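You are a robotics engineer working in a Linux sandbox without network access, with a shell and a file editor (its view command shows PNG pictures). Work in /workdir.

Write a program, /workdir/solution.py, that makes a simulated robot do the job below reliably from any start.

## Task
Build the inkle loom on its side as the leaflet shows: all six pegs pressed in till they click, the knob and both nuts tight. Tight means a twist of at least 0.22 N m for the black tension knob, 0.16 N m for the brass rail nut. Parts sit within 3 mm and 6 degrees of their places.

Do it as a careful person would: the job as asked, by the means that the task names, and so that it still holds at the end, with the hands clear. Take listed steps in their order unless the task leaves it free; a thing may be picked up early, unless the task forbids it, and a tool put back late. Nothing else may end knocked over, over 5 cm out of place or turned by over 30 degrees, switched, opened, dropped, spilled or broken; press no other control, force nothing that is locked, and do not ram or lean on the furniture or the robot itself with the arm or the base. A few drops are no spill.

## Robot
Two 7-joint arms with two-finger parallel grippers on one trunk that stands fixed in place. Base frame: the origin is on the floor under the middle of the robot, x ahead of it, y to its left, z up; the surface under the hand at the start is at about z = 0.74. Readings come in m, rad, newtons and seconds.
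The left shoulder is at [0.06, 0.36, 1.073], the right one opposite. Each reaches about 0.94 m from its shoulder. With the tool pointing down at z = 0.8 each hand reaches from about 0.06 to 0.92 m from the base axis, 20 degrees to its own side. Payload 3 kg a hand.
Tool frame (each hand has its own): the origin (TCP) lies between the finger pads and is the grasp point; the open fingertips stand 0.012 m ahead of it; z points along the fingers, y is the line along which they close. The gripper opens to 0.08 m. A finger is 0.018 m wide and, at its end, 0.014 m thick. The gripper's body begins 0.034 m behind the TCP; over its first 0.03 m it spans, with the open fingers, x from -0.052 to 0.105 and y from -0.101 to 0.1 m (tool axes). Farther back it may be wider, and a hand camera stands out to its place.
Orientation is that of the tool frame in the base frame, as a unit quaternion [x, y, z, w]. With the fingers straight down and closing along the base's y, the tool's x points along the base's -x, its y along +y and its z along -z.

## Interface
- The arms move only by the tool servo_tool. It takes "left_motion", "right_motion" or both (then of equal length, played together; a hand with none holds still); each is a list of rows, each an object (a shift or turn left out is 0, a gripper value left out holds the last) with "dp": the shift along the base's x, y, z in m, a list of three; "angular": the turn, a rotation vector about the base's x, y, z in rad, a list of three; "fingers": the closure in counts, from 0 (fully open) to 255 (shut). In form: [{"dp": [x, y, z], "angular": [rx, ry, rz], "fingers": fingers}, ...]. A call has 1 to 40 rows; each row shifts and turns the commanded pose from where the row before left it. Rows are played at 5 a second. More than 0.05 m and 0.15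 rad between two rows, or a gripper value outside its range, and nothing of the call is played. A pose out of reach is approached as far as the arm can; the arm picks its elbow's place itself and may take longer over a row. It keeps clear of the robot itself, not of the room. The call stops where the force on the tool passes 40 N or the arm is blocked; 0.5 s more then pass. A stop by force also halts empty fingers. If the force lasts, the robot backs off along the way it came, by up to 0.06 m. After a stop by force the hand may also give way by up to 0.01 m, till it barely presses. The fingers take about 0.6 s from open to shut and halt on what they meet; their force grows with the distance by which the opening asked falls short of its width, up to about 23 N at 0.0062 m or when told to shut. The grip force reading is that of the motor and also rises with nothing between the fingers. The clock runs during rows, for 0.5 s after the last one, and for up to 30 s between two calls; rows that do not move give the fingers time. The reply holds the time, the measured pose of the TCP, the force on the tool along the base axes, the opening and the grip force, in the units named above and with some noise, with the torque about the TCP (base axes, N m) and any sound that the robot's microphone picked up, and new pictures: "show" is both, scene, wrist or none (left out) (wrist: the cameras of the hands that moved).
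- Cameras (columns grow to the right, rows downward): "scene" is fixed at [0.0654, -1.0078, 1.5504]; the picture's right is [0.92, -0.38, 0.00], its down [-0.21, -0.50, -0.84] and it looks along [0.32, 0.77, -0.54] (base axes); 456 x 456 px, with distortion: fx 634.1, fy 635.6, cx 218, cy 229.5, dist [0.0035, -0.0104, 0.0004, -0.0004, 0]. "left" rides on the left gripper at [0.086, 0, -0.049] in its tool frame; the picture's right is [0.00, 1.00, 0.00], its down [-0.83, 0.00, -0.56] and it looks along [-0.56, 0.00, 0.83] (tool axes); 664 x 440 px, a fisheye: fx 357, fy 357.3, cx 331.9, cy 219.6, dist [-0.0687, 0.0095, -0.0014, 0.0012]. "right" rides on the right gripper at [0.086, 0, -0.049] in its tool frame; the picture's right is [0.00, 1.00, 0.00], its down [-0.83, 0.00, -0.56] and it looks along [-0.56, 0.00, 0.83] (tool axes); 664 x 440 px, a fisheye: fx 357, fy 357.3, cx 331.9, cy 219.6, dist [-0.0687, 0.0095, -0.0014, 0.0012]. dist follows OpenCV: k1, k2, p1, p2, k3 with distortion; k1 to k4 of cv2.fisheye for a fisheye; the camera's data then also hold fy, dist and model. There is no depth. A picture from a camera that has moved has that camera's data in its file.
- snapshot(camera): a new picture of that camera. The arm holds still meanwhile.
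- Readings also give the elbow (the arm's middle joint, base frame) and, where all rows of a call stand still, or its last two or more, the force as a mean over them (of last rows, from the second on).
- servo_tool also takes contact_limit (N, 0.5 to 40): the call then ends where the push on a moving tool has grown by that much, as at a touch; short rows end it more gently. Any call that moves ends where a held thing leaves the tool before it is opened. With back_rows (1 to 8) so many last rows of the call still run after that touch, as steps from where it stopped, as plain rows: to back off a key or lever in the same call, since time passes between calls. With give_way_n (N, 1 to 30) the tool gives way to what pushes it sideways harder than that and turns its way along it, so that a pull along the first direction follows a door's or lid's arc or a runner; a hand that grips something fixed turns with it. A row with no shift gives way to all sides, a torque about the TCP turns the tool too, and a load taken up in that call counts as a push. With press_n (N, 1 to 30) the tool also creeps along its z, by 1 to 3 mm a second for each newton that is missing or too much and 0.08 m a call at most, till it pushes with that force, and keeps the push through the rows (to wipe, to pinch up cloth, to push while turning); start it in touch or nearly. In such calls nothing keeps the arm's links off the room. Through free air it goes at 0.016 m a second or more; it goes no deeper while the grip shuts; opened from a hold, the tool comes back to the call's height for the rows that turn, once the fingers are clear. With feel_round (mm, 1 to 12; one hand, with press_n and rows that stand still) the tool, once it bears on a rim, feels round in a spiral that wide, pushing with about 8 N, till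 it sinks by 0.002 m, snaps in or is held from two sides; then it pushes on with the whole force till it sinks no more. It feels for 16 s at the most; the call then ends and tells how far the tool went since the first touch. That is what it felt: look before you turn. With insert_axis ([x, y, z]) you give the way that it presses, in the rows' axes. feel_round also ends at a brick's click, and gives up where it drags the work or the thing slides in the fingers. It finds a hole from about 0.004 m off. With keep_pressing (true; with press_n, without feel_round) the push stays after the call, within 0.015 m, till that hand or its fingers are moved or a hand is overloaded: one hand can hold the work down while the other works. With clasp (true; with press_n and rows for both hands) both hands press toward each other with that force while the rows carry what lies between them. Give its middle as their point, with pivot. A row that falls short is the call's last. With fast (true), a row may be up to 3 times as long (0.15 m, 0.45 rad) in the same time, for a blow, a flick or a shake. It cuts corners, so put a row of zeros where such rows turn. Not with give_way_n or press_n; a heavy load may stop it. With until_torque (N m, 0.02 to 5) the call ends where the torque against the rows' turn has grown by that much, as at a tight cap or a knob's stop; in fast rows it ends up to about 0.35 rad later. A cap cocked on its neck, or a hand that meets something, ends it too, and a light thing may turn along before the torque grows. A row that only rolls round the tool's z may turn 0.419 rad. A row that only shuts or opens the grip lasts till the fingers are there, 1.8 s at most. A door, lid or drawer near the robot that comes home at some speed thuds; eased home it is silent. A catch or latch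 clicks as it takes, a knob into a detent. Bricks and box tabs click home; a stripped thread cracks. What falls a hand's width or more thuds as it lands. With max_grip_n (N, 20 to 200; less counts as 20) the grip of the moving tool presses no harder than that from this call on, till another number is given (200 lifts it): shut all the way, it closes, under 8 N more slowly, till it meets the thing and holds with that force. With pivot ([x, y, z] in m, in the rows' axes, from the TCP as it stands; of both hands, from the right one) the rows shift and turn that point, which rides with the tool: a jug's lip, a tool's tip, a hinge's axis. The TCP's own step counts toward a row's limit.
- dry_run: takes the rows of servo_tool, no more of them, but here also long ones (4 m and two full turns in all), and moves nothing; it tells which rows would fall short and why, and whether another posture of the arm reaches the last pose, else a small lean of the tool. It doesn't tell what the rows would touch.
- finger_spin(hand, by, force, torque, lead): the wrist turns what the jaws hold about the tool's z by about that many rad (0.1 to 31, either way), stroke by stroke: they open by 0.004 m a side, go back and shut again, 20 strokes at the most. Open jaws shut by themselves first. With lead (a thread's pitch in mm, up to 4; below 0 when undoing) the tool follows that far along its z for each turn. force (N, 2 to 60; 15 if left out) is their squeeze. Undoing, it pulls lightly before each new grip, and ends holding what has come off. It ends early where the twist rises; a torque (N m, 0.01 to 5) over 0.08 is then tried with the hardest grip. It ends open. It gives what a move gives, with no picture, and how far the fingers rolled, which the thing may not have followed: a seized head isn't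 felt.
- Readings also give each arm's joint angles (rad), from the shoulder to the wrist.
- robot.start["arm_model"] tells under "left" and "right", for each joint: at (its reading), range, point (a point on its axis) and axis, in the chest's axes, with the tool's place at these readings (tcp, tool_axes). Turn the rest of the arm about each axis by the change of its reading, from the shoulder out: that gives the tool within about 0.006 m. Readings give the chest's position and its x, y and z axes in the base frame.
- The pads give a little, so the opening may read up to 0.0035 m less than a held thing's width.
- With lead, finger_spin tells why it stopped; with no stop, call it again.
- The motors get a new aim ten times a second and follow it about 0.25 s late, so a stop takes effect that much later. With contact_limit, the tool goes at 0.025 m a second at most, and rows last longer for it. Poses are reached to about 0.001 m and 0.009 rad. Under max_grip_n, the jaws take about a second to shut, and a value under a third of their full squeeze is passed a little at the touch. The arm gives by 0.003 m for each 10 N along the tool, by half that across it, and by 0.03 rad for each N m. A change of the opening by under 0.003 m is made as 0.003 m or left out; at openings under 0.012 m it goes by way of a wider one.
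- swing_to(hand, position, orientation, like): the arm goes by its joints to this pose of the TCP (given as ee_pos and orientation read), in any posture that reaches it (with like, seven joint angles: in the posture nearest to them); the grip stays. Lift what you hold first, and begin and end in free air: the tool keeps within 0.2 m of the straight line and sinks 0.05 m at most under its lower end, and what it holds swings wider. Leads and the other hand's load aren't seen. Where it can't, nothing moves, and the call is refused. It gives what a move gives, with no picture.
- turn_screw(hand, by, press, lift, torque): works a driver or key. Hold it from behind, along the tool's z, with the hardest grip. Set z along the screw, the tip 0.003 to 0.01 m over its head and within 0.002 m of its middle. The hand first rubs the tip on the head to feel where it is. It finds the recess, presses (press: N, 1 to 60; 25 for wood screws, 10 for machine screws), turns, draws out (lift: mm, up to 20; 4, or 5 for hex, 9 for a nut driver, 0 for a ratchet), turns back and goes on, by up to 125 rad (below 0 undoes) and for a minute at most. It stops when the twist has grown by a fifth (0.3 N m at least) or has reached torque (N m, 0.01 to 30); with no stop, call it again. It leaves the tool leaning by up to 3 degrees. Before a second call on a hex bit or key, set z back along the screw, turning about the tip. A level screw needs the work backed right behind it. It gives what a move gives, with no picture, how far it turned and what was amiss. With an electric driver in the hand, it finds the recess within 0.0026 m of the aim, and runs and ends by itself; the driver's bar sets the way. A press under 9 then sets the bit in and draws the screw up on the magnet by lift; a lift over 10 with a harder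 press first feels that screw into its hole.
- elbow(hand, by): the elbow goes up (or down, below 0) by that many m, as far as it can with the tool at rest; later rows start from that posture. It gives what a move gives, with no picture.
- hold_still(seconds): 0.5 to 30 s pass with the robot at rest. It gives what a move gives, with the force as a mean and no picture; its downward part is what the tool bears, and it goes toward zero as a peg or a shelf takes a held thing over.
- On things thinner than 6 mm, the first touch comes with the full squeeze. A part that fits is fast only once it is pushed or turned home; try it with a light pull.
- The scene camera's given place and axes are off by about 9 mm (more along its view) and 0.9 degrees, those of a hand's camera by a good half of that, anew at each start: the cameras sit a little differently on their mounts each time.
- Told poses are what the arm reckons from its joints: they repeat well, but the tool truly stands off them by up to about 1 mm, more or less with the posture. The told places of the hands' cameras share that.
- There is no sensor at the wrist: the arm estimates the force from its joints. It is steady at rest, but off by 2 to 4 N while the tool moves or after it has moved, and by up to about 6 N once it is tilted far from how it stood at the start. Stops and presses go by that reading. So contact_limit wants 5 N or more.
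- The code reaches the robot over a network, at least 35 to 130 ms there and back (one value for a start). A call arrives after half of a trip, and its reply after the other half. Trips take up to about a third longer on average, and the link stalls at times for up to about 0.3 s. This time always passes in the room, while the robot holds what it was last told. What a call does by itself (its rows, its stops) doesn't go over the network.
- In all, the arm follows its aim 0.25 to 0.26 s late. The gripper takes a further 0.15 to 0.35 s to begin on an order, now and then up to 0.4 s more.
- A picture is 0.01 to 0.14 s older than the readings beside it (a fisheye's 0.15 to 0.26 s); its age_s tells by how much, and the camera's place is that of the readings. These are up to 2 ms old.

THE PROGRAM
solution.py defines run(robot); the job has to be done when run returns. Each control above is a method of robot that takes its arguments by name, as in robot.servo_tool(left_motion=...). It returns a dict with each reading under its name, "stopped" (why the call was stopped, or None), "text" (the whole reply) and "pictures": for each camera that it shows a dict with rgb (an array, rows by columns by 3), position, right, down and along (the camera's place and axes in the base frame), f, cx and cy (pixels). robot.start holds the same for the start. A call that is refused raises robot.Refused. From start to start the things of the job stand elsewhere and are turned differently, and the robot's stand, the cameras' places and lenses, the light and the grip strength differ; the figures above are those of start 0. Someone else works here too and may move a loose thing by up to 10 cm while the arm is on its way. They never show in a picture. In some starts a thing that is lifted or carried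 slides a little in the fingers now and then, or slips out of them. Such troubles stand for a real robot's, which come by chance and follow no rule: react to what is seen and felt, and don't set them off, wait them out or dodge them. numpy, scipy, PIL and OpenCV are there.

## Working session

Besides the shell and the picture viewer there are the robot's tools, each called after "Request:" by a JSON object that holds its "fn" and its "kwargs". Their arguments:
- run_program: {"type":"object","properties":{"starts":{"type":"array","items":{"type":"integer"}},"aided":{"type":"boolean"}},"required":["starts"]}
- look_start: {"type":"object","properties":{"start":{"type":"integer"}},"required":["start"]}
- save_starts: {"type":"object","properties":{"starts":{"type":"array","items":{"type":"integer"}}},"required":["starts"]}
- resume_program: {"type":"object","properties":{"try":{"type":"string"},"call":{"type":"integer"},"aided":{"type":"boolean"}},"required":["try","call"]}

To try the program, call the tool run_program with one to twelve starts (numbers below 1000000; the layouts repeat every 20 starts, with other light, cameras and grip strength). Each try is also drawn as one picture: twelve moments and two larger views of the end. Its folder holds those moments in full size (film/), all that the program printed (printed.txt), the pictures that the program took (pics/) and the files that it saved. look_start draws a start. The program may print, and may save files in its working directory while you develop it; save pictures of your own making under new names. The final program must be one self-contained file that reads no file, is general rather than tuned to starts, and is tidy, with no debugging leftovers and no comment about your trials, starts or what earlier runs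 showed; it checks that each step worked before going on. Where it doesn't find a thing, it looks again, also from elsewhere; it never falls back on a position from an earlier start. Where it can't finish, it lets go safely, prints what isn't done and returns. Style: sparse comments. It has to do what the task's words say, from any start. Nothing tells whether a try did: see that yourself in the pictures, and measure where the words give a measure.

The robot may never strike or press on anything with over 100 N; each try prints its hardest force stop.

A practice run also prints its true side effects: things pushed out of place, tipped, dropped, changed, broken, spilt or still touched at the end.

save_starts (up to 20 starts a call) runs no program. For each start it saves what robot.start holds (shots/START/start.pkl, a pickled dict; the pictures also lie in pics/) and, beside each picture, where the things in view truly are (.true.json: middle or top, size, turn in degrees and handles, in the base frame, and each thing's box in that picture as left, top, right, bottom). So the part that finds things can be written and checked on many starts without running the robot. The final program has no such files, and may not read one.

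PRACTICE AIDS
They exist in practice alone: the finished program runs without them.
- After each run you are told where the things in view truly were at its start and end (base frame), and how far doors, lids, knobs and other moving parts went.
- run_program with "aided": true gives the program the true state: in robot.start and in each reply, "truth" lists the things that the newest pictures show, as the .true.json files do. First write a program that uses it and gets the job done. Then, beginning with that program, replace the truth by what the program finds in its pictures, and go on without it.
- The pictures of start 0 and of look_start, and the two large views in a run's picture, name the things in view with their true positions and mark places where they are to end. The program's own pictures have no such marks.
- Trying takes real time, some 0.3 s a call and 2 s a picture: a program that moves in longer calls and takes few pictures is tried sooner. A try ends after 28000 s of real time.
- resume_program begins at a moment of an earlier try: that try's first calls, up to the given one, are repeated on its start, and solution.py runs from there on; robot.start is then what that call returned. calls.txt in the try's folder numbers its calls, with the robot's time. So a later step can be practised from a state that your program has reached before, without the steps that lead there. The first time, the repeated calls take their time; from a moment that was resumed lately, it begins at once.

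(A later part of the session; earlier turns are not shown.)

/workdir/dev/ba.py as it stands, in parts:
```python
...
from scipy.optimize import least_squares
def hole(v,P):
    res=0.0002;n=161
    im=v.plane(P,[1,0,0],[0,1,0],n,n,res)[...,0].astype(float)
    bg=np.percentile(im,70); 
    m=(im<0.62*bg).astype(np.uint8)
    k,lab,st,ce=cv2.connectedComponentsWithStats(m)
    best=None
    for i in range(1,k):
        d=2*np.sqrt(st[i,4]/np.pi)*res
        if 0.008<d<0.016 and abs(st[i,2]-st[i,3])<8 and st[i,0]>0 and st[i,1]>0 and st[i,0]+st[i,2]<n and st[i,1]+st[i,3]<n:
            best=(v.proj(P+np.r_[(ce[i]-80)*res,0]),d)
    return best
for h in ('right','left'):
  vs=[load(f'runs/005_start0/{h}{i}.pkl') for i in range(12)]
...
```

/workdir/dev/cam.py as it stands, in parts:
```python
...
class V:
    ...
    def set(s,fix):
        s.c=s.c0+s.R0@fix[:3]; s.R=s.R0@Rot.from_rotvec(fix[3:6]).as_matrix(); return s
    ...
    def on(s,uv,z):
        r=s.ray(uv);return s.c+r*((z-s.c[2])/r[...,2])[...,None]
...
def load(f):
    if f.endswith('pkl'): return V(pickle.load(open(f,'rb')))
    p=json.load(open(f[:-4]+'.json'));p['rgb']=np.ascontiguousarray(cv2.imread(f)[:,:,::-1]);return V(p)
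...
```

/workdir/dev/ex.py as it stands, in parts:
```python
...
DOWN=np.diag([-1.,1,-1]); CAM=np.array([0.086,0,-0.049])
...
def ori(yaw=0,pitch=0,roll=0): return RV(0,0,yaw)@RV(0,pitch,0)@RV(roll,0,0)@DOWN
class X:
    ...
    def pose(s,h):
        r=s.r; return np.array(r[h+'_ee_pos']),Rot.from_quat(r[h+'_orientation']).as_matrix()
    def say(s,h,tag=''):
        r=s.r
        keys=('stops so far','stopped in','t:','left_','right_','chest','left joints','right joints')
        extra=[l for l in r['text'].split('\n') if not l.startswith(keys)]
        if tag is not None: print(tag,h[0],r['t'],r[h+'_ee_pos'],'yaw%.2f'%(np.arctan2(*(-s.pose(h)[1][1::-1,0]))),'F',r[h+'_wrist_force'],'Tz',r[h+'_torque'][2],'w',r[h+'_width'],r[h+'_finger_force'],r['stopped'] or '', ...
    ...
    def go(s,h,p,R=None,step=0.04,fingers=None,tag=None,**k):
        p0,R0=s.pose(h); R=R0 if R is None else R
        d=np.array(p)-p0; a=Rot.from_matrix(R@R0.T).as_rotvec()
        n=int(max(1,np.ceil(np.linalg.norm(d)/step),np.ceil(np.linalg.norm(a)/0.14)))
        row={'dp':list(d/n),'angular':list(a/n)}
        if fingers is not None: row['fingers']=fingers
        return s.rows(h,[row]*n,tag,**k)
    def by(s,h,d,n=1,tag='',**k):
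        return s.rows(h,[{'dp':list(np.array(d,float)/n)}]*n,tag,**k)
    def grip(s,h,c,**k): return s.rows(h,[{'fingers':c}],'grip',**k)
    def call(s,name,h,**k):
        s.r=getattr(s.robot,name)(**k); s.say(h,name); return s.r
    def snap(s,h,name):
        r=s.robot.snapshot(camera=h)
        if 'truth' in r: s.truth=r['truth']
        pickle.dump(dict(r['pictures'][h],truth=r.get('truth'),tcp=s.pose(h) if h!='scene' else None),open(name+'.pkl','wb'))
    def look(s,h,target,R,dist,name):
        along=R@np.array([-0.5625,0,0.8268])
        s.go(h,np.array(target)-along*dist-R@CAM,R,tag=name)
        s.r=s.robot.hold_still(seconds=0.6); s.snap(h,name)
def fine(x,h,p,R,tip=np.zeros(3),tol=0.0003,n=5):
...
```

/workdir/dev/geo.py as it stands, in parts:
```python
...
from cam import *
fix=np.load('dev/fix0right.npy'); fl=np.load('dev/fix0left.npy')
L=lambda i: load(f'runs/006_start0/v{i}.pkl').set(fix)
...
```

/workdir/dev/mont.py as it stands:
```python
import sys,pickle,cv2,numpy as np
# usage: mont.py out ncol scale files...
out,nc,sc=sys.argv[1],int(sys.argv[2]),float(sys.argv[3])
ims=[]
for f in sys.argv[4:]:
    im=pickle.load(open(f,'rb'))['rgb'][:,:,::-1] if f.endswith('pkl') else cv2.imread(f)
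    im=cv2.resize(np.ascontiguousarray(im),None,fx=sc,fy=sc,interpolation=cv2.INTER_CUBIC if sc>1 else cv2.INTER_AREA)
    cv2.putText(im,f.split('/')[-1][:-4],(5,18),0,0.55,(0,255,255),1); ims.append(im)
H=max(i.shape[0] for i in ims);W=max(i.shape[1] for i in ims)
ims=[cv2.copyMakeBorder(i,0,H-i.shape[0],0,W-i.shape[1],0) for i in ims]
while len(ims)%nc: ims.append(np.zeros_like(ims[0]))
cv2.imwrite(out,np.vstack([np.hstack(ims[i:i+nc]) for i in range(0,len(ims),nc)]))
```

View /workdir/dev/a.png

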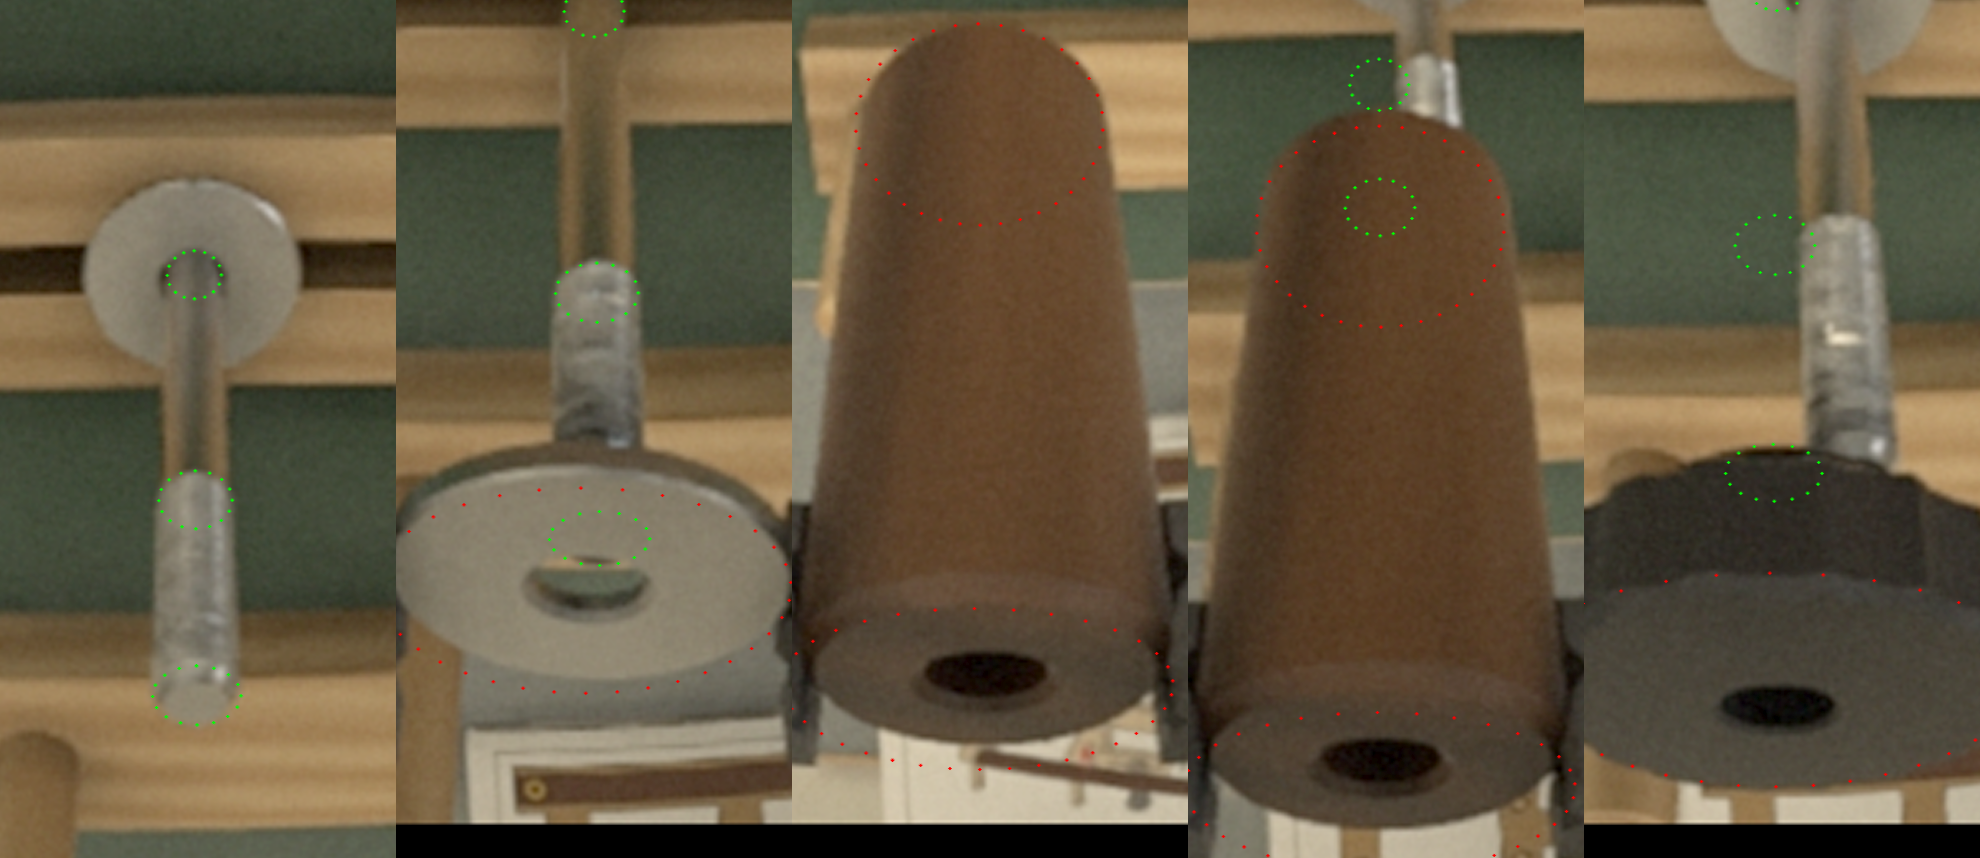

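```bash
cd /workdir; cat > dev/t.py <<'E'
import sys; sys.path.insert(0,'dev')
from cam import *
src=open('dev/ba.py').read(); exec(src[src.index('def hole'):src.index("for h in (")])
fix=np.load('dev/fix0right.npy')
for n in ('washer_own','w0','w2','sleeve_own','s0','s1','knob_own','k0','k3'):
    v=load(f'runs/009_start0/{n}.pkl').set(fix)
    o=[]
    for P in np.array([[0.469,-0.0347,0.769],[0.5321,-0.0341,0.769],[0.6142,-0.0334,0.769],[0.6133,0.0667,0.769]]):
        b=hole(v,P); o.append(None if b is None else ((v.on(b[0],0.769)-P)[:2]*1000).round(1))
    print(n,o,[t['centre'] for t in v.p['truth'] if t['name']=='loom frame'],[(t['centre'],t['tilt']) for t in v.p['truth'] if 'sleeve' in t['name']],v.p['tcp'][0])
E
python3 dev/t.py; cat runs/009_start0/calls.txt | sed -n 55,75p
```

```text
washer_own [array([-0.3,  0. ]), array([-0.3,  0.1]), array([-0.1,  0. ]), array([-0.4,  0.3])] [[0.542, 0.001, 0.812]] [([0.619, -0.256, 0.785], 0)] [ 0.5006 -0.1197  1.0005]
w0 [array([-0.4,  0.2]), array([-0.4,  0.2]), array([0.1, 0.3]), array([-0.,  1.])] [[0.542, 0.001, 0.812]] [([0.619, -0.256, 0.785], 0)] [ 0.5024 -0.1256  0.8663]
w2 [array([-0. ,  0.1]), array([0. , 0.2]), array([0.5, 0.4]), array([0.4, 0.8])] [[0.542, 0.001, 0.812]] [([0.619, -0.256, 0.785], 0)] [ 0.5023 -0.1251  0.8854]
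sleeve_own [array([-1.2,  6.4]), array([-1.3,  6.9]), array([-1. ,  7.7]), array([-2. ,  7.8])] [[0.541, 0.008, 0.812]] [([0.498, -0.121, 0.967], 0)] [ 0.5002 -0.1207  1.    ]
s0 [array([-1.1,  6.5]), array([-1.3,  6.9]), array([-1.1,  7.6]), array([-1.8,  7.8])] [[0.541, 0.008, 0.812]] [([0.501, -0.125, 0.89], 2)] [ 0.5035 -0.1247  0.9245]
s1 [array([-1.2,  6.5]), array([-1.3,  7. ]), array([-1. ,  7.6]), array([-1.9,  7.8])] [[0.541, 0.008, 0.812]] [([0.491, -0.239, 0.764], 90)] [ 0.5046 -0.1245  0.978 ]
knob_own [array([-1.1,  6.4]), array([-1.1,  6.8]), array([-1.2,  7.5]), array([-1.9,  7.7])] [[0.541, 0.008, 0.812]] [([0.491, -0.239, 0.764], 90)] [ 0.5002 -0.1215  1.0002]
k0 [array([-1. ,  6.4]), array([-1. ,  6.9]), array([-0.7,  7.7]), array([-1.5,  8.2])] [[0.541, 0.008, 0.812]] [([0.491, -0.239, 0.764], 90)] [ 0.5025 -0.1243  0.8729]
k3 [None, array([-0.2,  1.8]), array([0.1, 3.2]), array([-1.5,  3.5])] [[0.541, 0.002, 0.812]] [([0.491, -0.239, 0.764], 90)] [ 0.5022 -0.1232  0.9208]
55 57.1 s snapshot
56 57.9 s servo_tool
57 59.0 s hold_still
58 59.1 s snapshot
59 59.9 s servo_tool
60 60.9 s servo_tool
61 61.8 s servo_tool
62 62.6 s servo_tool
63 63.4 s servo_tool
64 64.1 s servo_tool
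65 64.9 s servo_tool
66 65.7 s servo_tool
67 66.7 s hold_still
68 66.8 s snapshot
69 67.6 s servo_tool
70 68.3 s servo_tool
71 69.1 s servo_tool
72 69.9 s servo_tool
73 70.6 s servo_tool
74 71.6 s servo_tool
75 72.8 s servo_tool
```

View /workdir/runs/009_start0/film.png

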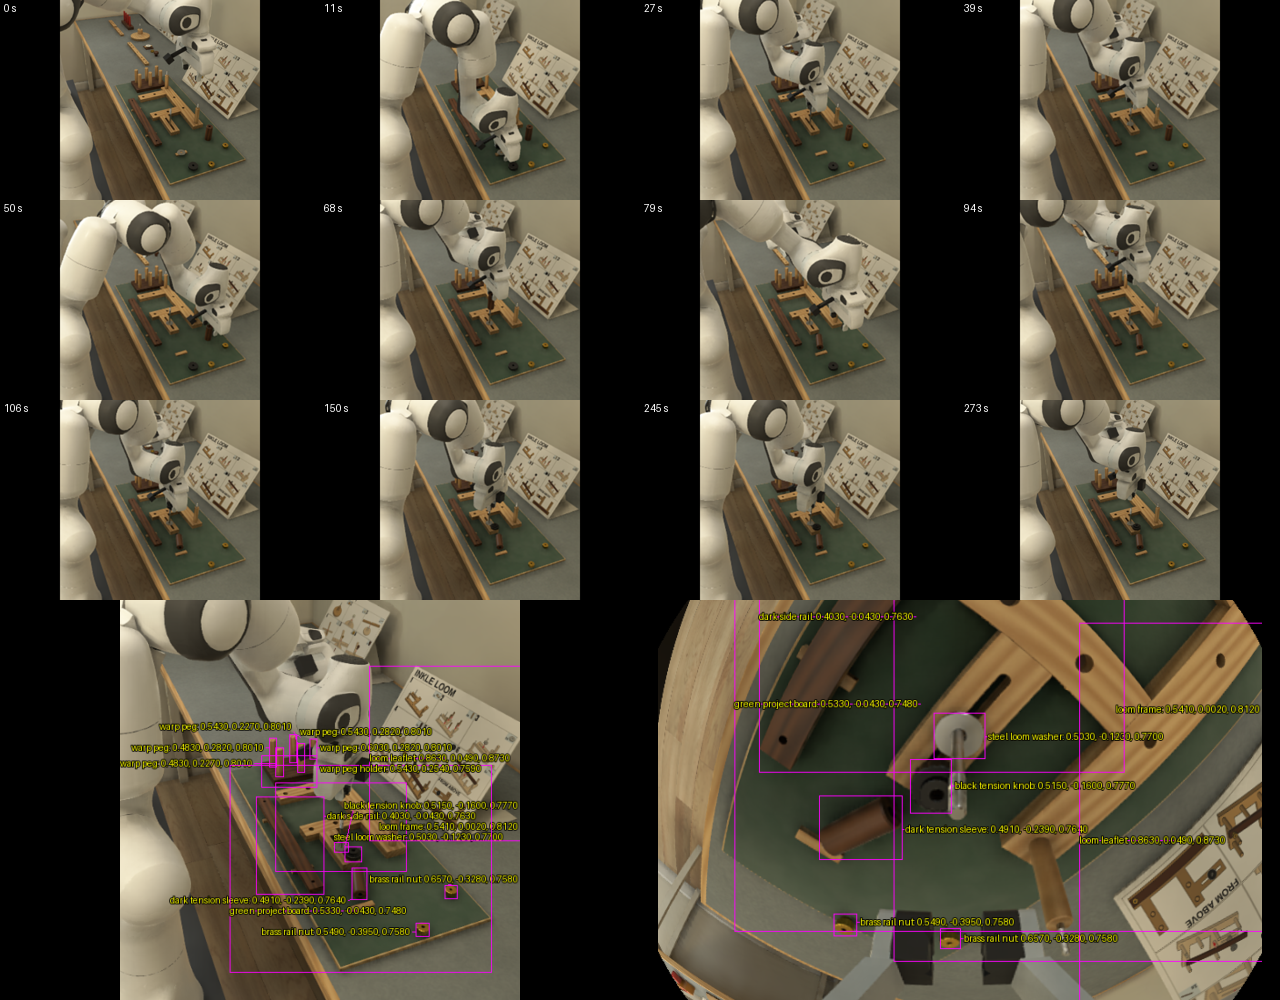

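```bash
cd /workdir; python3 - <<'E'
import json
for s in range(20):
    th={}
    for c in ('scene','left','right'):
        for t in json.load(open(f'shots/{s}/pics/000_{c}.true.json'))['things']: th[(t['name'],tuple(t['centre']))]=t
    print(s,[(t['name'].split()[-1],t['tilt'],t['centre']) for t in th.values() if t['tilt']])
E
cat > solution.py <<'E'
import sys; sys.path.insert(0,'/workdir/dev')
from ex import *
def run(robot):
    x=X(robot); h='right'
    tr=robot.start['truth']
    x.go('left',[0.45,0.35,1.05],DOWN)
    k=0
    for t in tr:
        if ('nut' in t['name'] or 'knob' in t['name'] or 'sleeve' in t['name']) and t['tilt']>3:
            c=np.array(t['centre'])
            x.go(h,[c[0],c[1],1.0],DOWN)
            x.look(h,c,ori(0,0.2),0.18,f't{k}a')
            x.look(h,c,ori(1.3,0.0),0.17,f't{k}b')
            k+=1
    x.go(h,[0.5,-0.12,1.0],DOWN)
    if abs(tr[0]['centre'][0]-0.571)<0.002 and tr[0]['centre'][1]>0.1:
        x.go(h,[0.5,-0.12,1.1],DOWN)
        x.look('left',[0.48,-0.12,1.16],ori(-1.57,-0.97),0.33,'hand_y')
        x.go(h,[0.5,-0.12,1.1],ori(1.57)); x.call('hold_still',h,seconds=0.6); x.snap('left','hand_x')
        x.go(h,[0.5,-0.12,1.1],ori(0.78)); x.call('hold_still',h,seconds=0.6); x.snap('left','hand_d')
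E
```

```text
0 []
1 []
2 [('rail', 31, [0.272, 0.159, 0.76]), ('nut', 90, [0.528, -0.37, 0.752])]
3 [('rail', 2, [0.286, 0.138, 0.762]), ('nut', 180, [0.385, -0.335, 0.748])]
4 [('sleeve', 90, [0.482, -0.287, 0.754]), ('rail', 2, [0.385, -0.001, 0.762])]
5 [('knob', 10, [0.408, -0.456, 0.75])]
6 [('rail', 22, [0.26, 0.058, 0.752])]
7 []
8 []
9 [('rail', 2, [0.376, 0.192, 0.759])]
10 []
11 [('rail', 35, [0.315, -0.023, 0.754]), ('knob', 9, [0.468, -0.458, 0.75])]
12 [('rail', 20, [0.308, 0.172, 0.752])]
13 [('knob', 27, [0.519, -0.406, 0.753]), ('nut', 90, [0.642, -0.417, 0.752])]
14 [('rail', 26, [0.419, -0.264, 0.752]), ('nut', 90, [0.695, -0.417, 0.752])]
15 []
16 [('rail', 2, [0.468, 0.26, 0.758])]
17 []
18 [('knob', 30, [0.567, -0.464, 0.753])]
19 [('nut', 180, [0.416, -0.426, 0.748])]
```

Request:
{"fn": "run_program", "kwargs": {"starts": [2,4,13], "aided": true}}

```text
start 2: the program ran to its end; ended at 13 s after 9 calls; force stops 0; side effects: none; picture: runs/010_start2/film.png
truly, at the start (base frame, m): loom frame middle [0.492, 0.011, 0.812], turned -78.0 degrees; steel loom washer middle [0.375, -0.223, 0.758], turned -90.0 degrees; dark tension sleeve middle [0.396, -0.336, 0.785], turned -175.0 degrees; dark side rail middle [0.272, 0.159, 0.76], turned 95.0 degrees; warp peg middle [0.385, 0.352, 0.801], turned -90.0 degrees; warp peg middle [0.385, 0.297, 0.801], turned -90.0 degrees; warp peg middle [0.445, 0.352, 0.801], turned -90.0 degrees; warp peg middle [0.445, 0.297, 0.801], turned -90.0 degrees; warp peg middle [0.505, 0.352, 0.801], turned -90.0 degrees; warp peg middle [0.505, 0.297, 0.801], turned -90.0 degrees; black tension knob middle [0.558, -0.295, 0.758], turned 124.0 degrees; brass rail nut middle [0.528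, -0.37, 0.752], turned 3.0 degrees; brass rail nut middle [0.563, -0.224, 0.758], turned 22.0 degrees; warp peg holder middle [0.445, 0.324, 0.759], turned -90.0 degrees; loom leaflet middle [0.752, -0.083, 0.873], turned -91.0 degrees; green project board middle [0.435, 0.027, 0.748], turned -90.0 degrees
truly, at the end (base frame, m): loom frame middle [0.492, 0.011, 0.812], turned -78.0 degrees; steel loom washer middle [0.375, -0.223, 0.758], turned -90.0 degrees; dark tension sleeve middle [0.396, -0.336, 0.785], turned -175.0 degrees; dark side rail middle [0.272, 0.159, 0.76], turned 95.0 degrees; warp peg middle [0.385, 0.352, 0.801], turned -90.0 degrees; warp peg middle [0.385, 0.297, 0.801], turned -90.0 degrees; warp peg middle [0.445, 0.352, 0.801], turned -90.0 degrees; warp peg middle [0.445, 0.297, 0.801], turned -90.0 degrees; warp peg middle [0.505, 0.352, 0.801], turned -90.0 degrees; warp peg middle [0.505, 0.297, 0.801], turned -90.0 degrees; black tension knob middle [0.558, -0.295, 0.758], turned 124.0 degrees; brass rail nut middle [0.528, -0.37, 0.752], turned 3.0 degrees; brass rail nut middle [0.563, -0.224, 0.758], turned 22.0 degrees; warp peg holder middle [0.445, 0.324, 0.759], turned -90.0 degrees; green project board middle [0.435, 0.027, 0.748], turned -90.0 degrees; loom leaflet middle [0.752, -0.083, 0.873], turned -91.0 degrees
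t0a r 4.5 [0.5326, -0.3701, 0.8535] yaw-0.00 F [0.4, 0.9, 0.7] Tz 0.36 w 0.0799 0.2  
t0b r 8.6 [0.5263, -0.3788, 0.8432] yaw1.30 F [-0.2, 1.3, -0.2] Tz 0.43 w 0.0799 0.1

start 4: the program ran to its end; ended at 27 s after 19 calls; force stops 0; side effects: none; picture: runs/010_start4/film.png
truly, at the start (base frame, m): loom frame middle [0.571, 0.127, 0.812], turned -90.0 degrees; steel loom washer middle [0.475, -0.123, 0.758], turned -90.0 degrees; dark tension sleeve middle [0.482, -0.287, 0.754], turned 179.0 degrees; dark side rail middle [0.385, -0.001, 0.762], turned 80.0 degrees; warp peg middle [0.485, 0.452, 0.801], turned -90.0 degrees; warp peg middle [0.485, 0.397, 0.801], turned -90.0 degrees; warp peg middle [0.545, 0.452, 0.801], turned -90.0 degrees; warp peg middle [0.545, 0.397, 0.801], turned -90.0 degrees; warp peg middle [0.605, 0.452, 0.801], turned -90.0 degrees; warp peg middle [0.605, 0.397, 0.801], turned -90.0 degrees; black tension knob middle [0.654, -0.212, 0.758], turned 119.0 degrees; brass rail nut middle [0.676, -0.147, 0.758], turned 100.0 degrees; brass rail nut middle [0.541, -0.157, 0.758], turned 88.0 degrees; warp peg holder middle [0.545, 0.424, 0.759], turned -90.0 degrees; loom leaflet middle [0.888, 0.129, 0.873], turned -92.0 degrees; green project board middle [0.535, 0.127, 0.748], turned -90.0 degrees
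truly, at the end (base frame, m): loom frame middle [0.571, 0.127, 0.812], turned -90.0 degrees; steel loom washer middle [0.475, -0.123, 0.758], turned -90.0 degrees; dark tension sleeve middle [0.482, -0.287, 0.754], turned 179.0 degrees; dark side rail middle [0.385, -0.001, 0.762], turned 80.0 degrees; warp peg middle [0.485, 0.452, 0.801], turned -90.0 degrees; warp peg middle [0.485, 0.397, 0.801], turned -90.0 degrees; warp peg middle [0.545, 0.452, 0.801], turned -90.0 degrees; warp peg middle [0.545, 0.397, 0.801], turned -90.0 degrees; warp peg middle [0.605, 0.452, 0.801], turned -90.0 degrees; warp peg middle [0.605, 0.397, 0.801], turned -90.0 degrees; black tension knob middle [0.654, -0.212, 0.758], turned 119.0 degrees; brass rail nut middle [0.676, -0.147, 0.758], turned 100.0 degrees; brass rail nut middle [0.541, -0.157, 0.758], turned 88.0 degrees; green project board middle [0.535, 0.127, 0.748], turned -90.0 degrees
t0a r 5.4 [0.4879, -0.2868, 0.8552] yaw0.00 F [-0.3, -2.3, -1.2] Tz 0.1 w 0.08 0.1  
t0b r 10.1 [0.4795, -0.2961, 0.8453] yaw1.30 F [0.8, -0.9, -0.6] Tz 0.04 w 0.08 0.2  
hand_y l 18.4 [0.4794, 0.1208, 1.2045] yaw-1.56 F [2.2, -0.7, -0.7] Tz -0.35 w 0.08 0.1  
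hold_still r 23.9 [0.5, -0.1204, 1.1002] yaw1.57 F [1.0, -1.5, -1.4] Tz 0.24 w 0.08 0.1  
hold_still r 27.1 [0.4993, -0.1197, 1.1003] yaw0.78 F [1.2, -0.7, -2.2] Tz 0.09 w 0.08 0.1

start 13: the program ran to its end; ended at 22 s after 16 calls; force stops 0; side effects: none; picture: runs/010_start13/film.png
truly, at the start (base frame, m): loom frame middle [0.571, -0.023, 0.812], turned -90.0 degrees; steel loom washer middle [0.475, -0.273, 0.758], turned -90.0 degrees; dark tension sleeve middle [0.661, -0.294, 0.785], turned 80.0 degrees; dark side rail middle [0.405, -0.023, 0.763], turned -90.0 degrees; warp peg middle [0.485, 0.302, 0.801], turned -90.0 degrees; warp peg middle [0.485, 0.247, 0.801], turned -90.0 degrees; warp peg middle [0.545, 0.302, 0.801], turned -90.0 degrees; warp peg middle [0.545, 0.247, 0.801], turned -90.0 degrees; warp peg middle [0.605, 0.302, 0.801], turned -90.0 degrees; warp peg middle [0.605, 0.247, 0.801], turned -90.0 degrees; black tension knob middle [0.519, -0.406, 0.753], turned 28.0 degrees; brass rail nut middle [0.642, -0.417, 0.752], turned -174.0 degrees; brass rail nut middle [0.531, -0.345, 0.758], turned -132.0 degrees; warp peg holder middle [0.545, 0.274, 0.759], turned -90.0 degrees; green project board middle [0.535, -0.023, 0.748], turned -90.0 degrees; loom leaflet middle [0.873, 0.058, 0.873], turned -85.0 degrees
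truly, at the end (base frame, m): loom frame middle [0.571, -0.023, 0.812], turned -90.0 degrees; steel loom washer middle [0.475, -0.273, 0.758], turned -90.0 degrees; dark tension sleeve middle [0.661, -0.294, 0.785], turned 80.0 degrees; dark side rail middle [0.405, -0.023, 0.763], turned -90.0 degrees; warp peg middle [0.485, 0.302, 0.801], turned -90.0 degrees; warp peg middle [0.485, 0.247, 0.801], turned -90.0 degrees; warp peg middle [0.545, 0.302, 0.801], turned -90.0 degrees; warp peg middle [0.545, 0.247, 0.801], turned -90.0 degrees; warp peg middle [0.605, 0.302, 0.801], turned -90.0 degrees; warp peg middle [0.605, 0.247, 0.801], turned -90.0 degrees; black tension knob middle [0.519, -0.406, 0.753], turned 28.0 degrees; brass rail nut middle [0.642, -0.417, 0.752], turned -174.0 degrees; brass rail nut middle [0.531, -0.345, 0.758], turned -132.0 degrees; green project board middle [0.535, -0.023, 0.748], turned -90.0 degrees; warp peg holder middle [0.545, 0.274, 0.759], turned -90.0 degrees; loom leaflet middle [0.873, 0.058, 0.873], turned -85.0 degrees
t0a r 4.8 [0.5241, -0.4064, 0.8536] yaw-0.00 F [-1.7, 0.9, -1.4] Tz -0.11 w 0.08 0.1  
t0b r 8.5 [0.5155, -0.4152, 0.8446] yaw1.30 F [-0.1, 2.5, 1.0] Tz -0.14 w 0.08 0.1  
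t1a r 13.8 [0.6466, -0.4176, 0.8523] yaw0.01 F [-0.4, 0.9, -1.0] Tz -0.1 w 0.08 0.1  
t1b r 17.6 [0.6397, -0.4265, 0.8436] yaw1.30 F [-1.0, 0.9, -0.7] Tz -0.21 w 0.08 0.1
```

```bash
cd /workdir; python3 dev/mont.py dev/a.png 3 1 runs/010_start2/t0a.pkl runs/010_start4/t0a.pkl runs/010_start13/t0{a,b}.pkl runs/010_start13/t1{a,b}.pkl runs/010_start4/hand_{y,x,d}.pkl
```

```text
(no output)
```

View /workdir/dev/a.png

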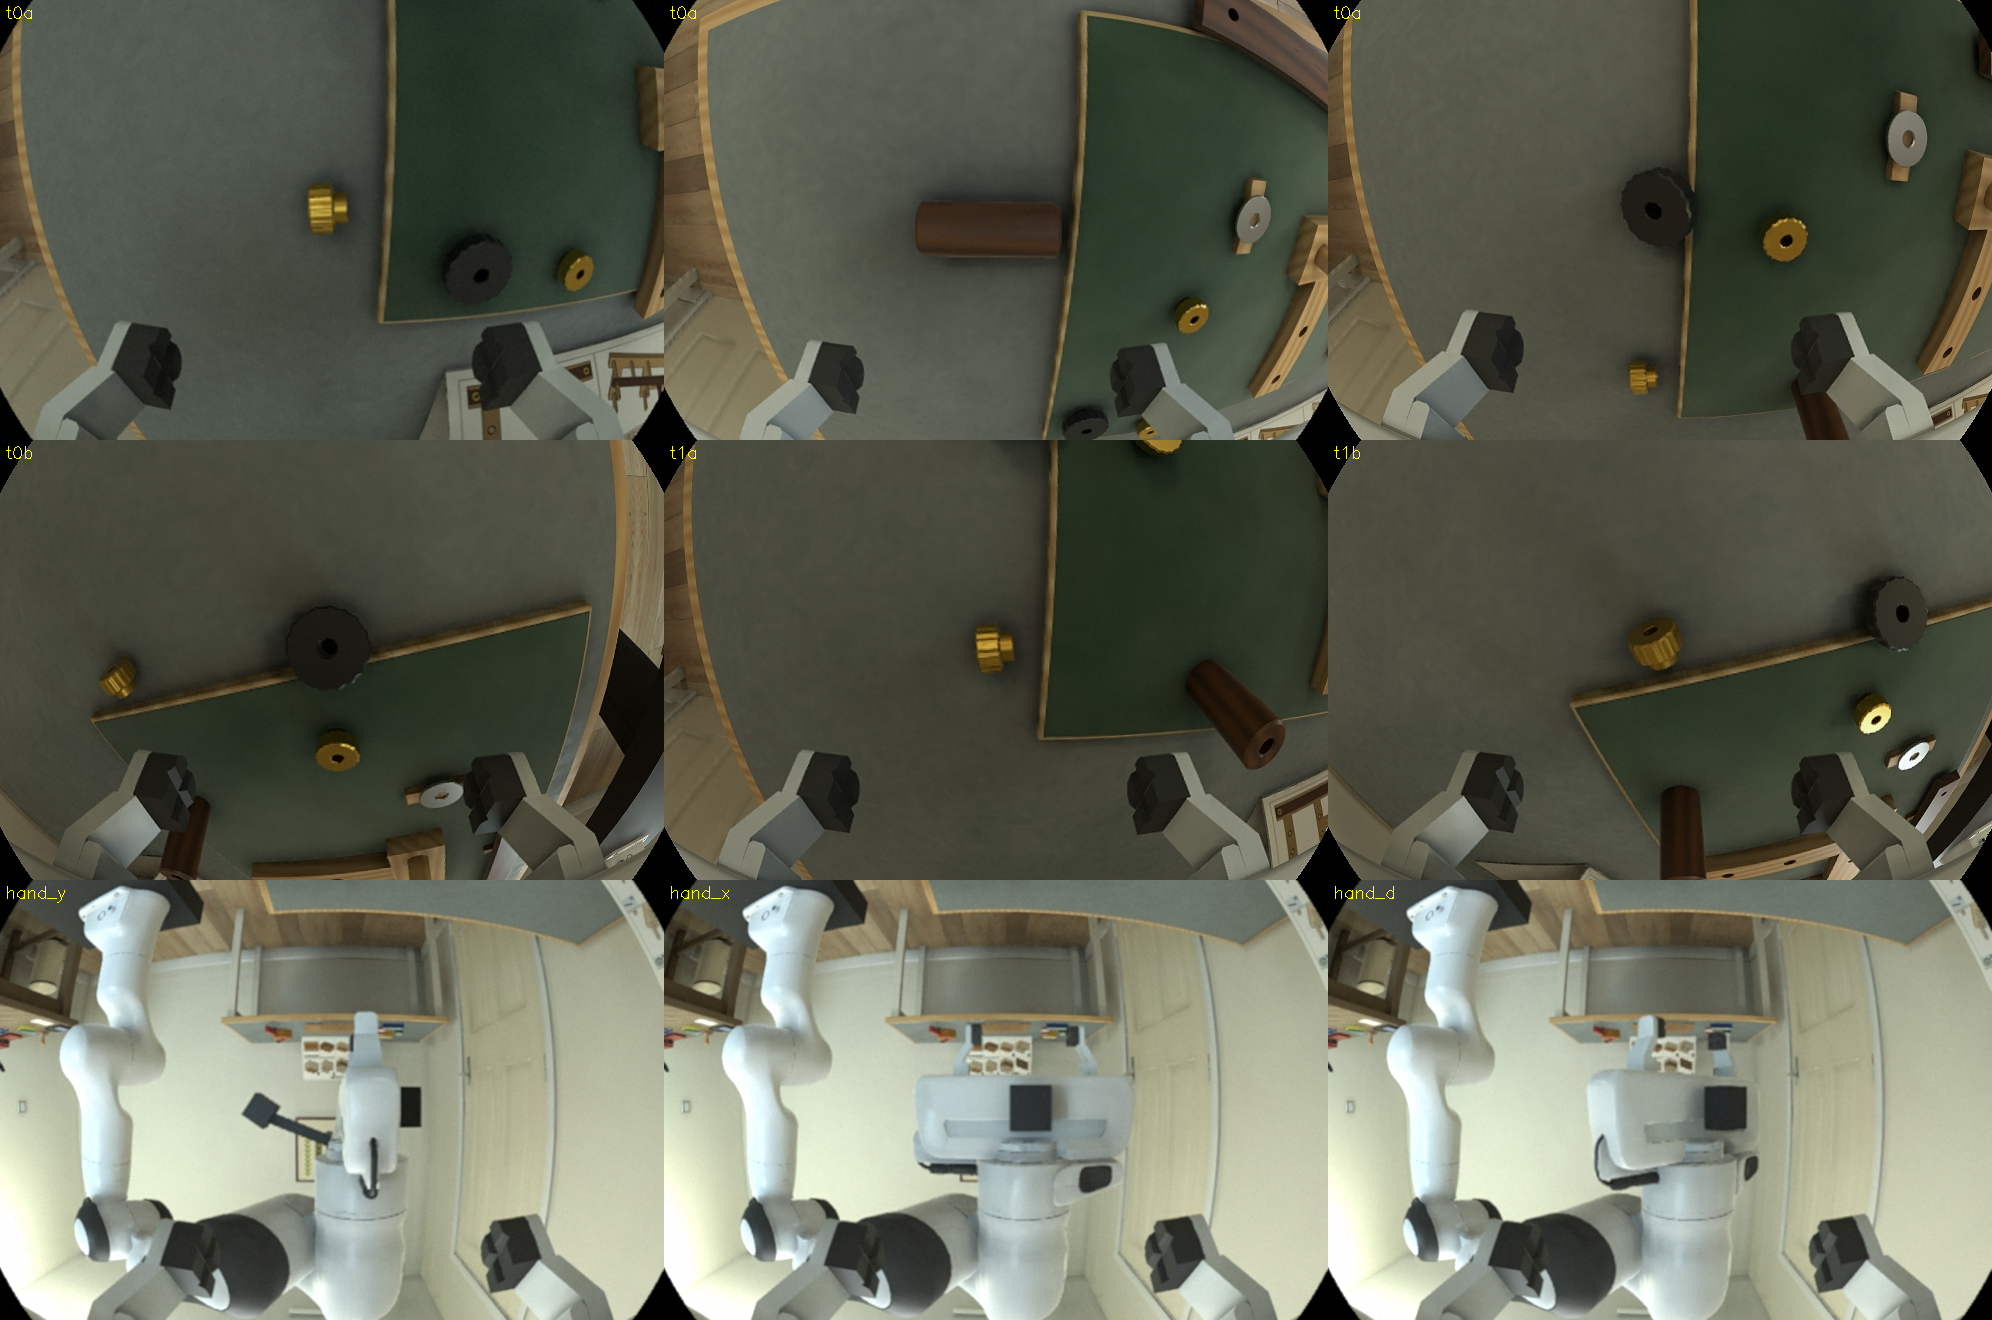

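```bash
cd /workdir; cat >> dev/ex.py <<'E'
def tr(x,name,h='right'):
    r=x.robot.snapshot(camera=h); L=[(t['centre'],t['yaw'],t['tilt']) for t in r['truth'] if name in t['name']]; print('   truth',name,L, 'frame',[(t['centre'],t['yaw']) for t in r['truth'] if 'frame' in t['name']]); return L
def pick(x,h,p,z,R=DOWN,op=60):
    x.go(h,[*x.pose(h)[0][:2],0.98]); x.go(h,[*p,0.98],R,fingers=op); x.go(h,[*p,z+0.03],R); x.go(h,[*p,z],R,step=0.01); fine(x,h,[*p,z],R,tol=0.0005,n=3)
    x.grip(h,255); p0,R0=x.pose(h); x.by(h,[0,0,0.02],3,tag=None); x.go(h,[*p,0.98],R)
    return R0.T@(np.array([*p,z])-p0)
def over(x,h,t,z,off,R=DOWN):
    x.go(h,[*t,0.98],R); x.go(h,[*t,z+0.015],R); x.go(h,[*t,z],R,step=0.01); fine(x,h,np.array([*t,z])-R@off,R,off,tol=0.0005)
def lower(x,h,n,step=0.0015,f=5):
    f0=x.r[h+'_wrist_force'][2]
    for k in range(n):
        r=x.by(h,[0,0,-step],tag=None)
        if r[h+'_wrist_force'][2]-f0>f: break
    x.say(h,'lower%d'%k)
E
cat > solution.py <<'E'
import sys; sys.path.insert(0,'/workdir/dev')
from ex import *
def run(robot):
    x=X(robot); h='right'
    x.go('left',[0.45,0.3,1.05],DOWN)
    B=np.array([0.5019,-0.1243])
    print('washer')
    off=pick(x,h,[0.4732,-0.2929],0.765)
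    over(x,h,B,0.869,off)
    x.by(h,[0,0,-0.044],8,contact_limit=6)
    x.grip(h,110); x.by(h,[0,0,0.06],3,tag=None)
    print('sleeve')
    off=pick(x,h,[0.6192,-0.2558],0.815,ori(1.2))
    over(x,h,B,0.93,off); tr(x,'sleeve')
    lower(x,h,8,0.002)
    x.by(h,[0,0,-0.08],10,contact_limit=8)
    x.grip(h,110); x.by(h,[0,0,0.06],3,tag=None); tr(x,'sleeve')
    print('knob')
    off=pick(x,h,[0.4802,-0.3777],0.7635)
    over(x,h,B,0.875,off); tr(x,'knob')
    lower(x,h,12)
    tr(x,'knob')
    for k in range(8):
        r=x.call('finger_spin',h,hand=h,by=6.28 if k<2 else 12.5,lead=1.25,torque=0.28)
        tr(x,'knob')
        if r['stopped']: break
    x.by(h,[0,0,0.06],3); x.call('hold_still',h,seconds=0.5); x.snap(h,'k3')
E
```

```text
(no output)
```

Request:
{"fn": "run_program", "kwargs": {"starts": [0], "aided": true}}

```text
start 0: the program ran to its end; ended at 258 s after 76 calls; force stops 0; side effects: none; picture: runs/011_start0/film.png
truly, at the start (base frame, m): loom frame middle [0.542, 0.001, 0.812], turned 90.0 degrees; steel loom washer middle [0.473, -0.293, 0.758], turned -90.0 degrees; dark tension sleeve middle [0.619, -0.256, 0.785], turned 100.0 degrees; dark side rail middle [0.403, -0.043, 0.763], turned -90.0 degrees; warp peg middle [0.483, 0.282, 0.801], turned -90.0 degrees; warp peg middle [0.483, 0.227, 0.801], turned -90.0 degrees; warp peg middle [0.543, 0.282, 0.801], turned -90.0 degrees; warp peg middle [0.543, 0.227, 0.801], turned -90.0 degrees; warp peg middle [0.603, 0.282, 0.801], turned -90.0 degrees; warp peg middle [0.603, 0.227, 0.801], turned -90.0 degrees; black tension knob middle [0.48, -0.378, 0.758], turned -90.0 degrees; brass rail nut middle [0.549, -0.395, 0.758], turned -108.0 degrees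; brass rail nut middle [0.657, -0.328, 0.758], turned -97.0 degrees; warp peg holder middle [0.543, 0.254, 0.759], turned -90.0 degrees; loom leaflet middle [0.863, 0.049, 0.873], turned -86.0 degrees; green project board middle [0.533, -0.043, 0.748], turned -90.0 degrees
truly, at the end (base frame, m): loom frame middle [0.541, 0.0, 0.812], turned 90.0 degrees; steel loom washer middle [0.5, -0.125, 0.77], turned -91.0 degrees; dark tension sleeve middle [0.5, -0.125, 0.807], turned 31.0 degrees; dark side rail middle [0.403, -0.043, 0.763], turned -90.0 degrees; warp peg middle [0.483, 0.282, 0.801], turned -90.0 degrees; warp peg middle [0.483, 0.227, 0.801], turned -90.0 degrees; warp peg middle [0.543, 0.282, 0.801], turned -90.0 degrees; warp peg middle [0.543, 0.227, 0.801], turned -90.0 degrees; warp peg middle [0.603, 0.282, 0.801], turned -90.0 degrees; warp peg middle [0.603, 0.227, 0.801], turned -90.0 degrees; black tension knob middle [0.499, -0.125, 0.85], turned -98.0 degrees; brass rail nut middle [0.549, -0.395, 0.758], turned -108.0 degrees; brass rail nut middle [0.657, -0.328, 0.758], turned -97.0 degrees; green project board middle [0.533, -0.043, 0.748], turned -90.0 degrees; warp peg holder middle [0.543, 0.254, 0.759], turned -90.0 degrees; loom leaflet middle [0.863, 0.049, 0.873], turned -86.0 degrees
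[([0.542, 0.0, 0.812], 91.0)]
lower7 r 44.4 [0.5018, -0.124, 0.9134] yaw0.00 F [2.4, -2.0, -0.8] Tz 0.2 w 0.027 23.2  
 r 48.4 [0.5021, -0.1241, 0.8372] yaw0.00 F [-1.1, -1.3, 0.5] Tz 0.32 w 0.027 23.0 stopped in row 10 (right hand): the force on the tool changed by as much as was asked; the commanded pose now lies on the row's line, as far along as the tool got 
grip r 49.5 [0.5022, -0.1241, 0.8372] yaw0.00 F [-1.1, -1.1, 0.7] Tz 0.31 w 0.0459 0.1  
   truth sleeve [([0.501, -0.124, 0.807], 32.0, 0)] frame [([0.542, 0.0, 0.812], 91.0)]
knob
fine0 r 56.9 [0.4803, -0.3776, 0.7629] yaw-0.00 F [-0.7, 1.3, -0.3] Tz 0.19 w 0.061 0.0  
grip r 58.5 [0.4801, -0.3776, 0.7628] yaw-0.00 F [-0.8, 1.6, -0.4] Tz 0.18 w 0.0373 23.0  
fine1 r 67.7 [0.5015, -0.1239, 0.8738] yaw0.00 F [0.1, -0.7, 0.5] Tz 0.14 w 0.0373 23.0  
   truth knob [([0.501, -0.124, 0.87], -90.0, 0)] frame [([0.542, 0.0, 0.812], 91.0)]
lower9 r 75.5 [0.5013, -0.1235, 0.8619] yaw0.00 F [-3.8, -2.4, 7.5] Tz 0.16 w 0.0373 23.0  
   truth knob [([0.501, -0.124, 0.858], -90.0, 0)] frame [([0.542, 0.002, 0.812], 90.0)]
finger_spin r 104.5 [0.5009, -0.1238, 0.8611] yaw0.01 F [-0.9, 1.8, 0.1] Tz -0.03 w 0.0572 0.1  ['fingers rolled: 6.283', 'strokes: 3']
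   truth knob [([0.501, -0.124, 0.857], -89.0, 0)] frame [([0.542, 0.001, 0.812], 90.0)]
finger_spin r 135.0 [0.5011, -0.1239, 0.8604] yaw0.01 F [-2.1, 0.9, -0.3] Tz 0.08 w 0.0575 0.0  ['fingers rolled: 6.283', 'strokes: 3']
   truth knob [([0.501, -0.124, 0.855], -89.0, 0)] frame [([0.542, 0.001, 0.812], 90.0)]
finger_spin r 189.0 [0.501, -0.1244, 0.8582] yaw0.07 F [0.1, -1.0, 0.9] Tz -0.04 w 0.0575 0.2  ['fingers rolled: 12.497', 'strokes: 5']
   truth knob [([0.5, -0.125, 0.853], -86.0, 0)] frame [([0.542, 0.001, 0.812], 90.0)]
finger_spin r 242.2 [0.5006, -0.1252, 0.8575] yaw0.13 F [-2.7, 0.0, 0.5] Tz 0.04 w 0.0575 0.1  ['fingers rolled: 12.497', 'strokes: 5']
   truth knob [([0.5, -0.125, 0.85], -83.0, 0)] frame [([0.541, 0.0, 0.812], 90.0)]
finger_spin r 255.8 [0.5008, -0.1255, 0.8575] yaw-0.23 F [-0.4, 1.8, -0.1] Tz 0.07 w 0.0575 0.1 the twist at the wrist rose to the torque asked for ['fingers rolled: 0.192', 'strokes: 2', 'stopped: the twist at the wrist rose to the torque asked for']
   truth knob [([0.499, -0.125, 0.85], -98.0, 0)] frame [([0.541, 0.0, 0.812], 90.0)]
 r 257.0 [0.5003, -0.1258, 0.9172] yaw-0.23 F [-1.3, 1.3, 1.6] Tz -0.09 w 0.0575 0.1  
hold_still r 258.1 [0.5003, -0.1257, 0.9171] yaw-0.23 F [-1.3, 1.3, 1.8] Tz -0.1 w 0.0575 0.2
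```

```bash
cd /workdir; head -n 22 runs/011_start0/printed.txt | cut -c1-200
```

```text
washer
fine2 r 9.1 [0.4728, -0.2931, 0.7648] yaw-0.00 F [0.0, -0.6, 1.4] Tz 0.28 w 0.061 0.0  
grip r 10.8 [0.4729, -0.2931, 0.7649] yaw-0.00 F [-0.1, -0.7, 1.3] Tz 0.28 w 0.0313 23.1  
fine0 r 17.9 [0.502, -0.1247, 0.8689] yaw-0.00 F [-0.6, -0.5, -0.9] Tz 0.08 w 0.0313 22.8  
 r 20.3 [0.502, -0.1244, 0.8256] yaw-0.00 F [-2.9, -0.9, 0.4] Tz 0.25 w 0.0313 23.0  
grip r 22.0 [0.5021, -0.1245, 0.8251] yaw-0.01 F [-0.3, -1.2, -0.6] Tz 0.24 w 0.0451 0.1  
sleeve
fine1 r 30.0 [0.6191, -0.2555, 0.8153] yaw1.20 F [-0.3, -0.5, -1.4] Tz 0.15 w 0.0613 0.0  
grip r 31.4 [0.6195, -0.256, 0.8153] yaw1.19 F [0.6, -0.3, -1.0] Tz 0.1 w 0.027 22.8  
fine0 r 38.1 [0.5017, -0.1243, 0.9294] yaw0.00 F [0.8, -1.0, -0.9] Tz 0.17 w 0.027 23.3  
   truth sleeve [([0.501, -0.124, 0.899], 31.0, 0)] frame [([0.542, 0.0, 0.812], 91.0)]
lower7 r 44.4 [0.5018, -0.124, 0.9134] yaw0.00 F [2.4, -2.0, -0.8] Tz 0.2 w 0.027 23.2  
 r 48.4 [0.5021, -0.1241, 0.8372] yaw0.00 F [-1.1, -1.3, 0.5] Tz 0.32 w 0.027 23.0 stopped in row 10 (right hand): the force on the tool changed by as much as was asked; the commanded pose now lies on
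grip r 49.5 [0.5022, -0.1241, 0.8372] yaw0.00 F [-1.1, -1.1, 0.7] Tz 0.31 w 0.0459 0.1  
   truth sleeve [([0.501, -0.124, 0.807], 32.0, 0)] frame [([0.542, 0.0, 0.812], 91.0)]
knob
fine0 r 56.9 [0.4803, -0.3776, 0.7629] yaw-0.00 F [-0.7, 1.3, -0.3] Tz 0.19 w 0.061 0.0  
grip r 58.5 [0.4801, -0.3776, 0.7628] yaw-0.00 F [-0.8, 1.6, -0.4] Tz 0.18 w 0.0373 23.0  
fine1 r 67.7 [0.5015, -0.1239, 0.8738] yaw0.00 F [0.1, -0.7, 0.5] Tz 0.14 w 0.0373 23.0  
   truth knob [([0.501, -0.124, 0.87], -90.0, 0)] frame [([0.542, 0.0, 0.812], 91.0)]
lower9 r 75.5 [0.5013, -0.1235, 0.8619] yaw0.00 F [-3.8, -2.4, 7.5] Tz 0.16 w 0.0373 23.0  
   truth knob [([0.501, -0.124, 0.858], -90.0, 0)] frame [([0.542, 0.002, 0.812], 90.0)]
```

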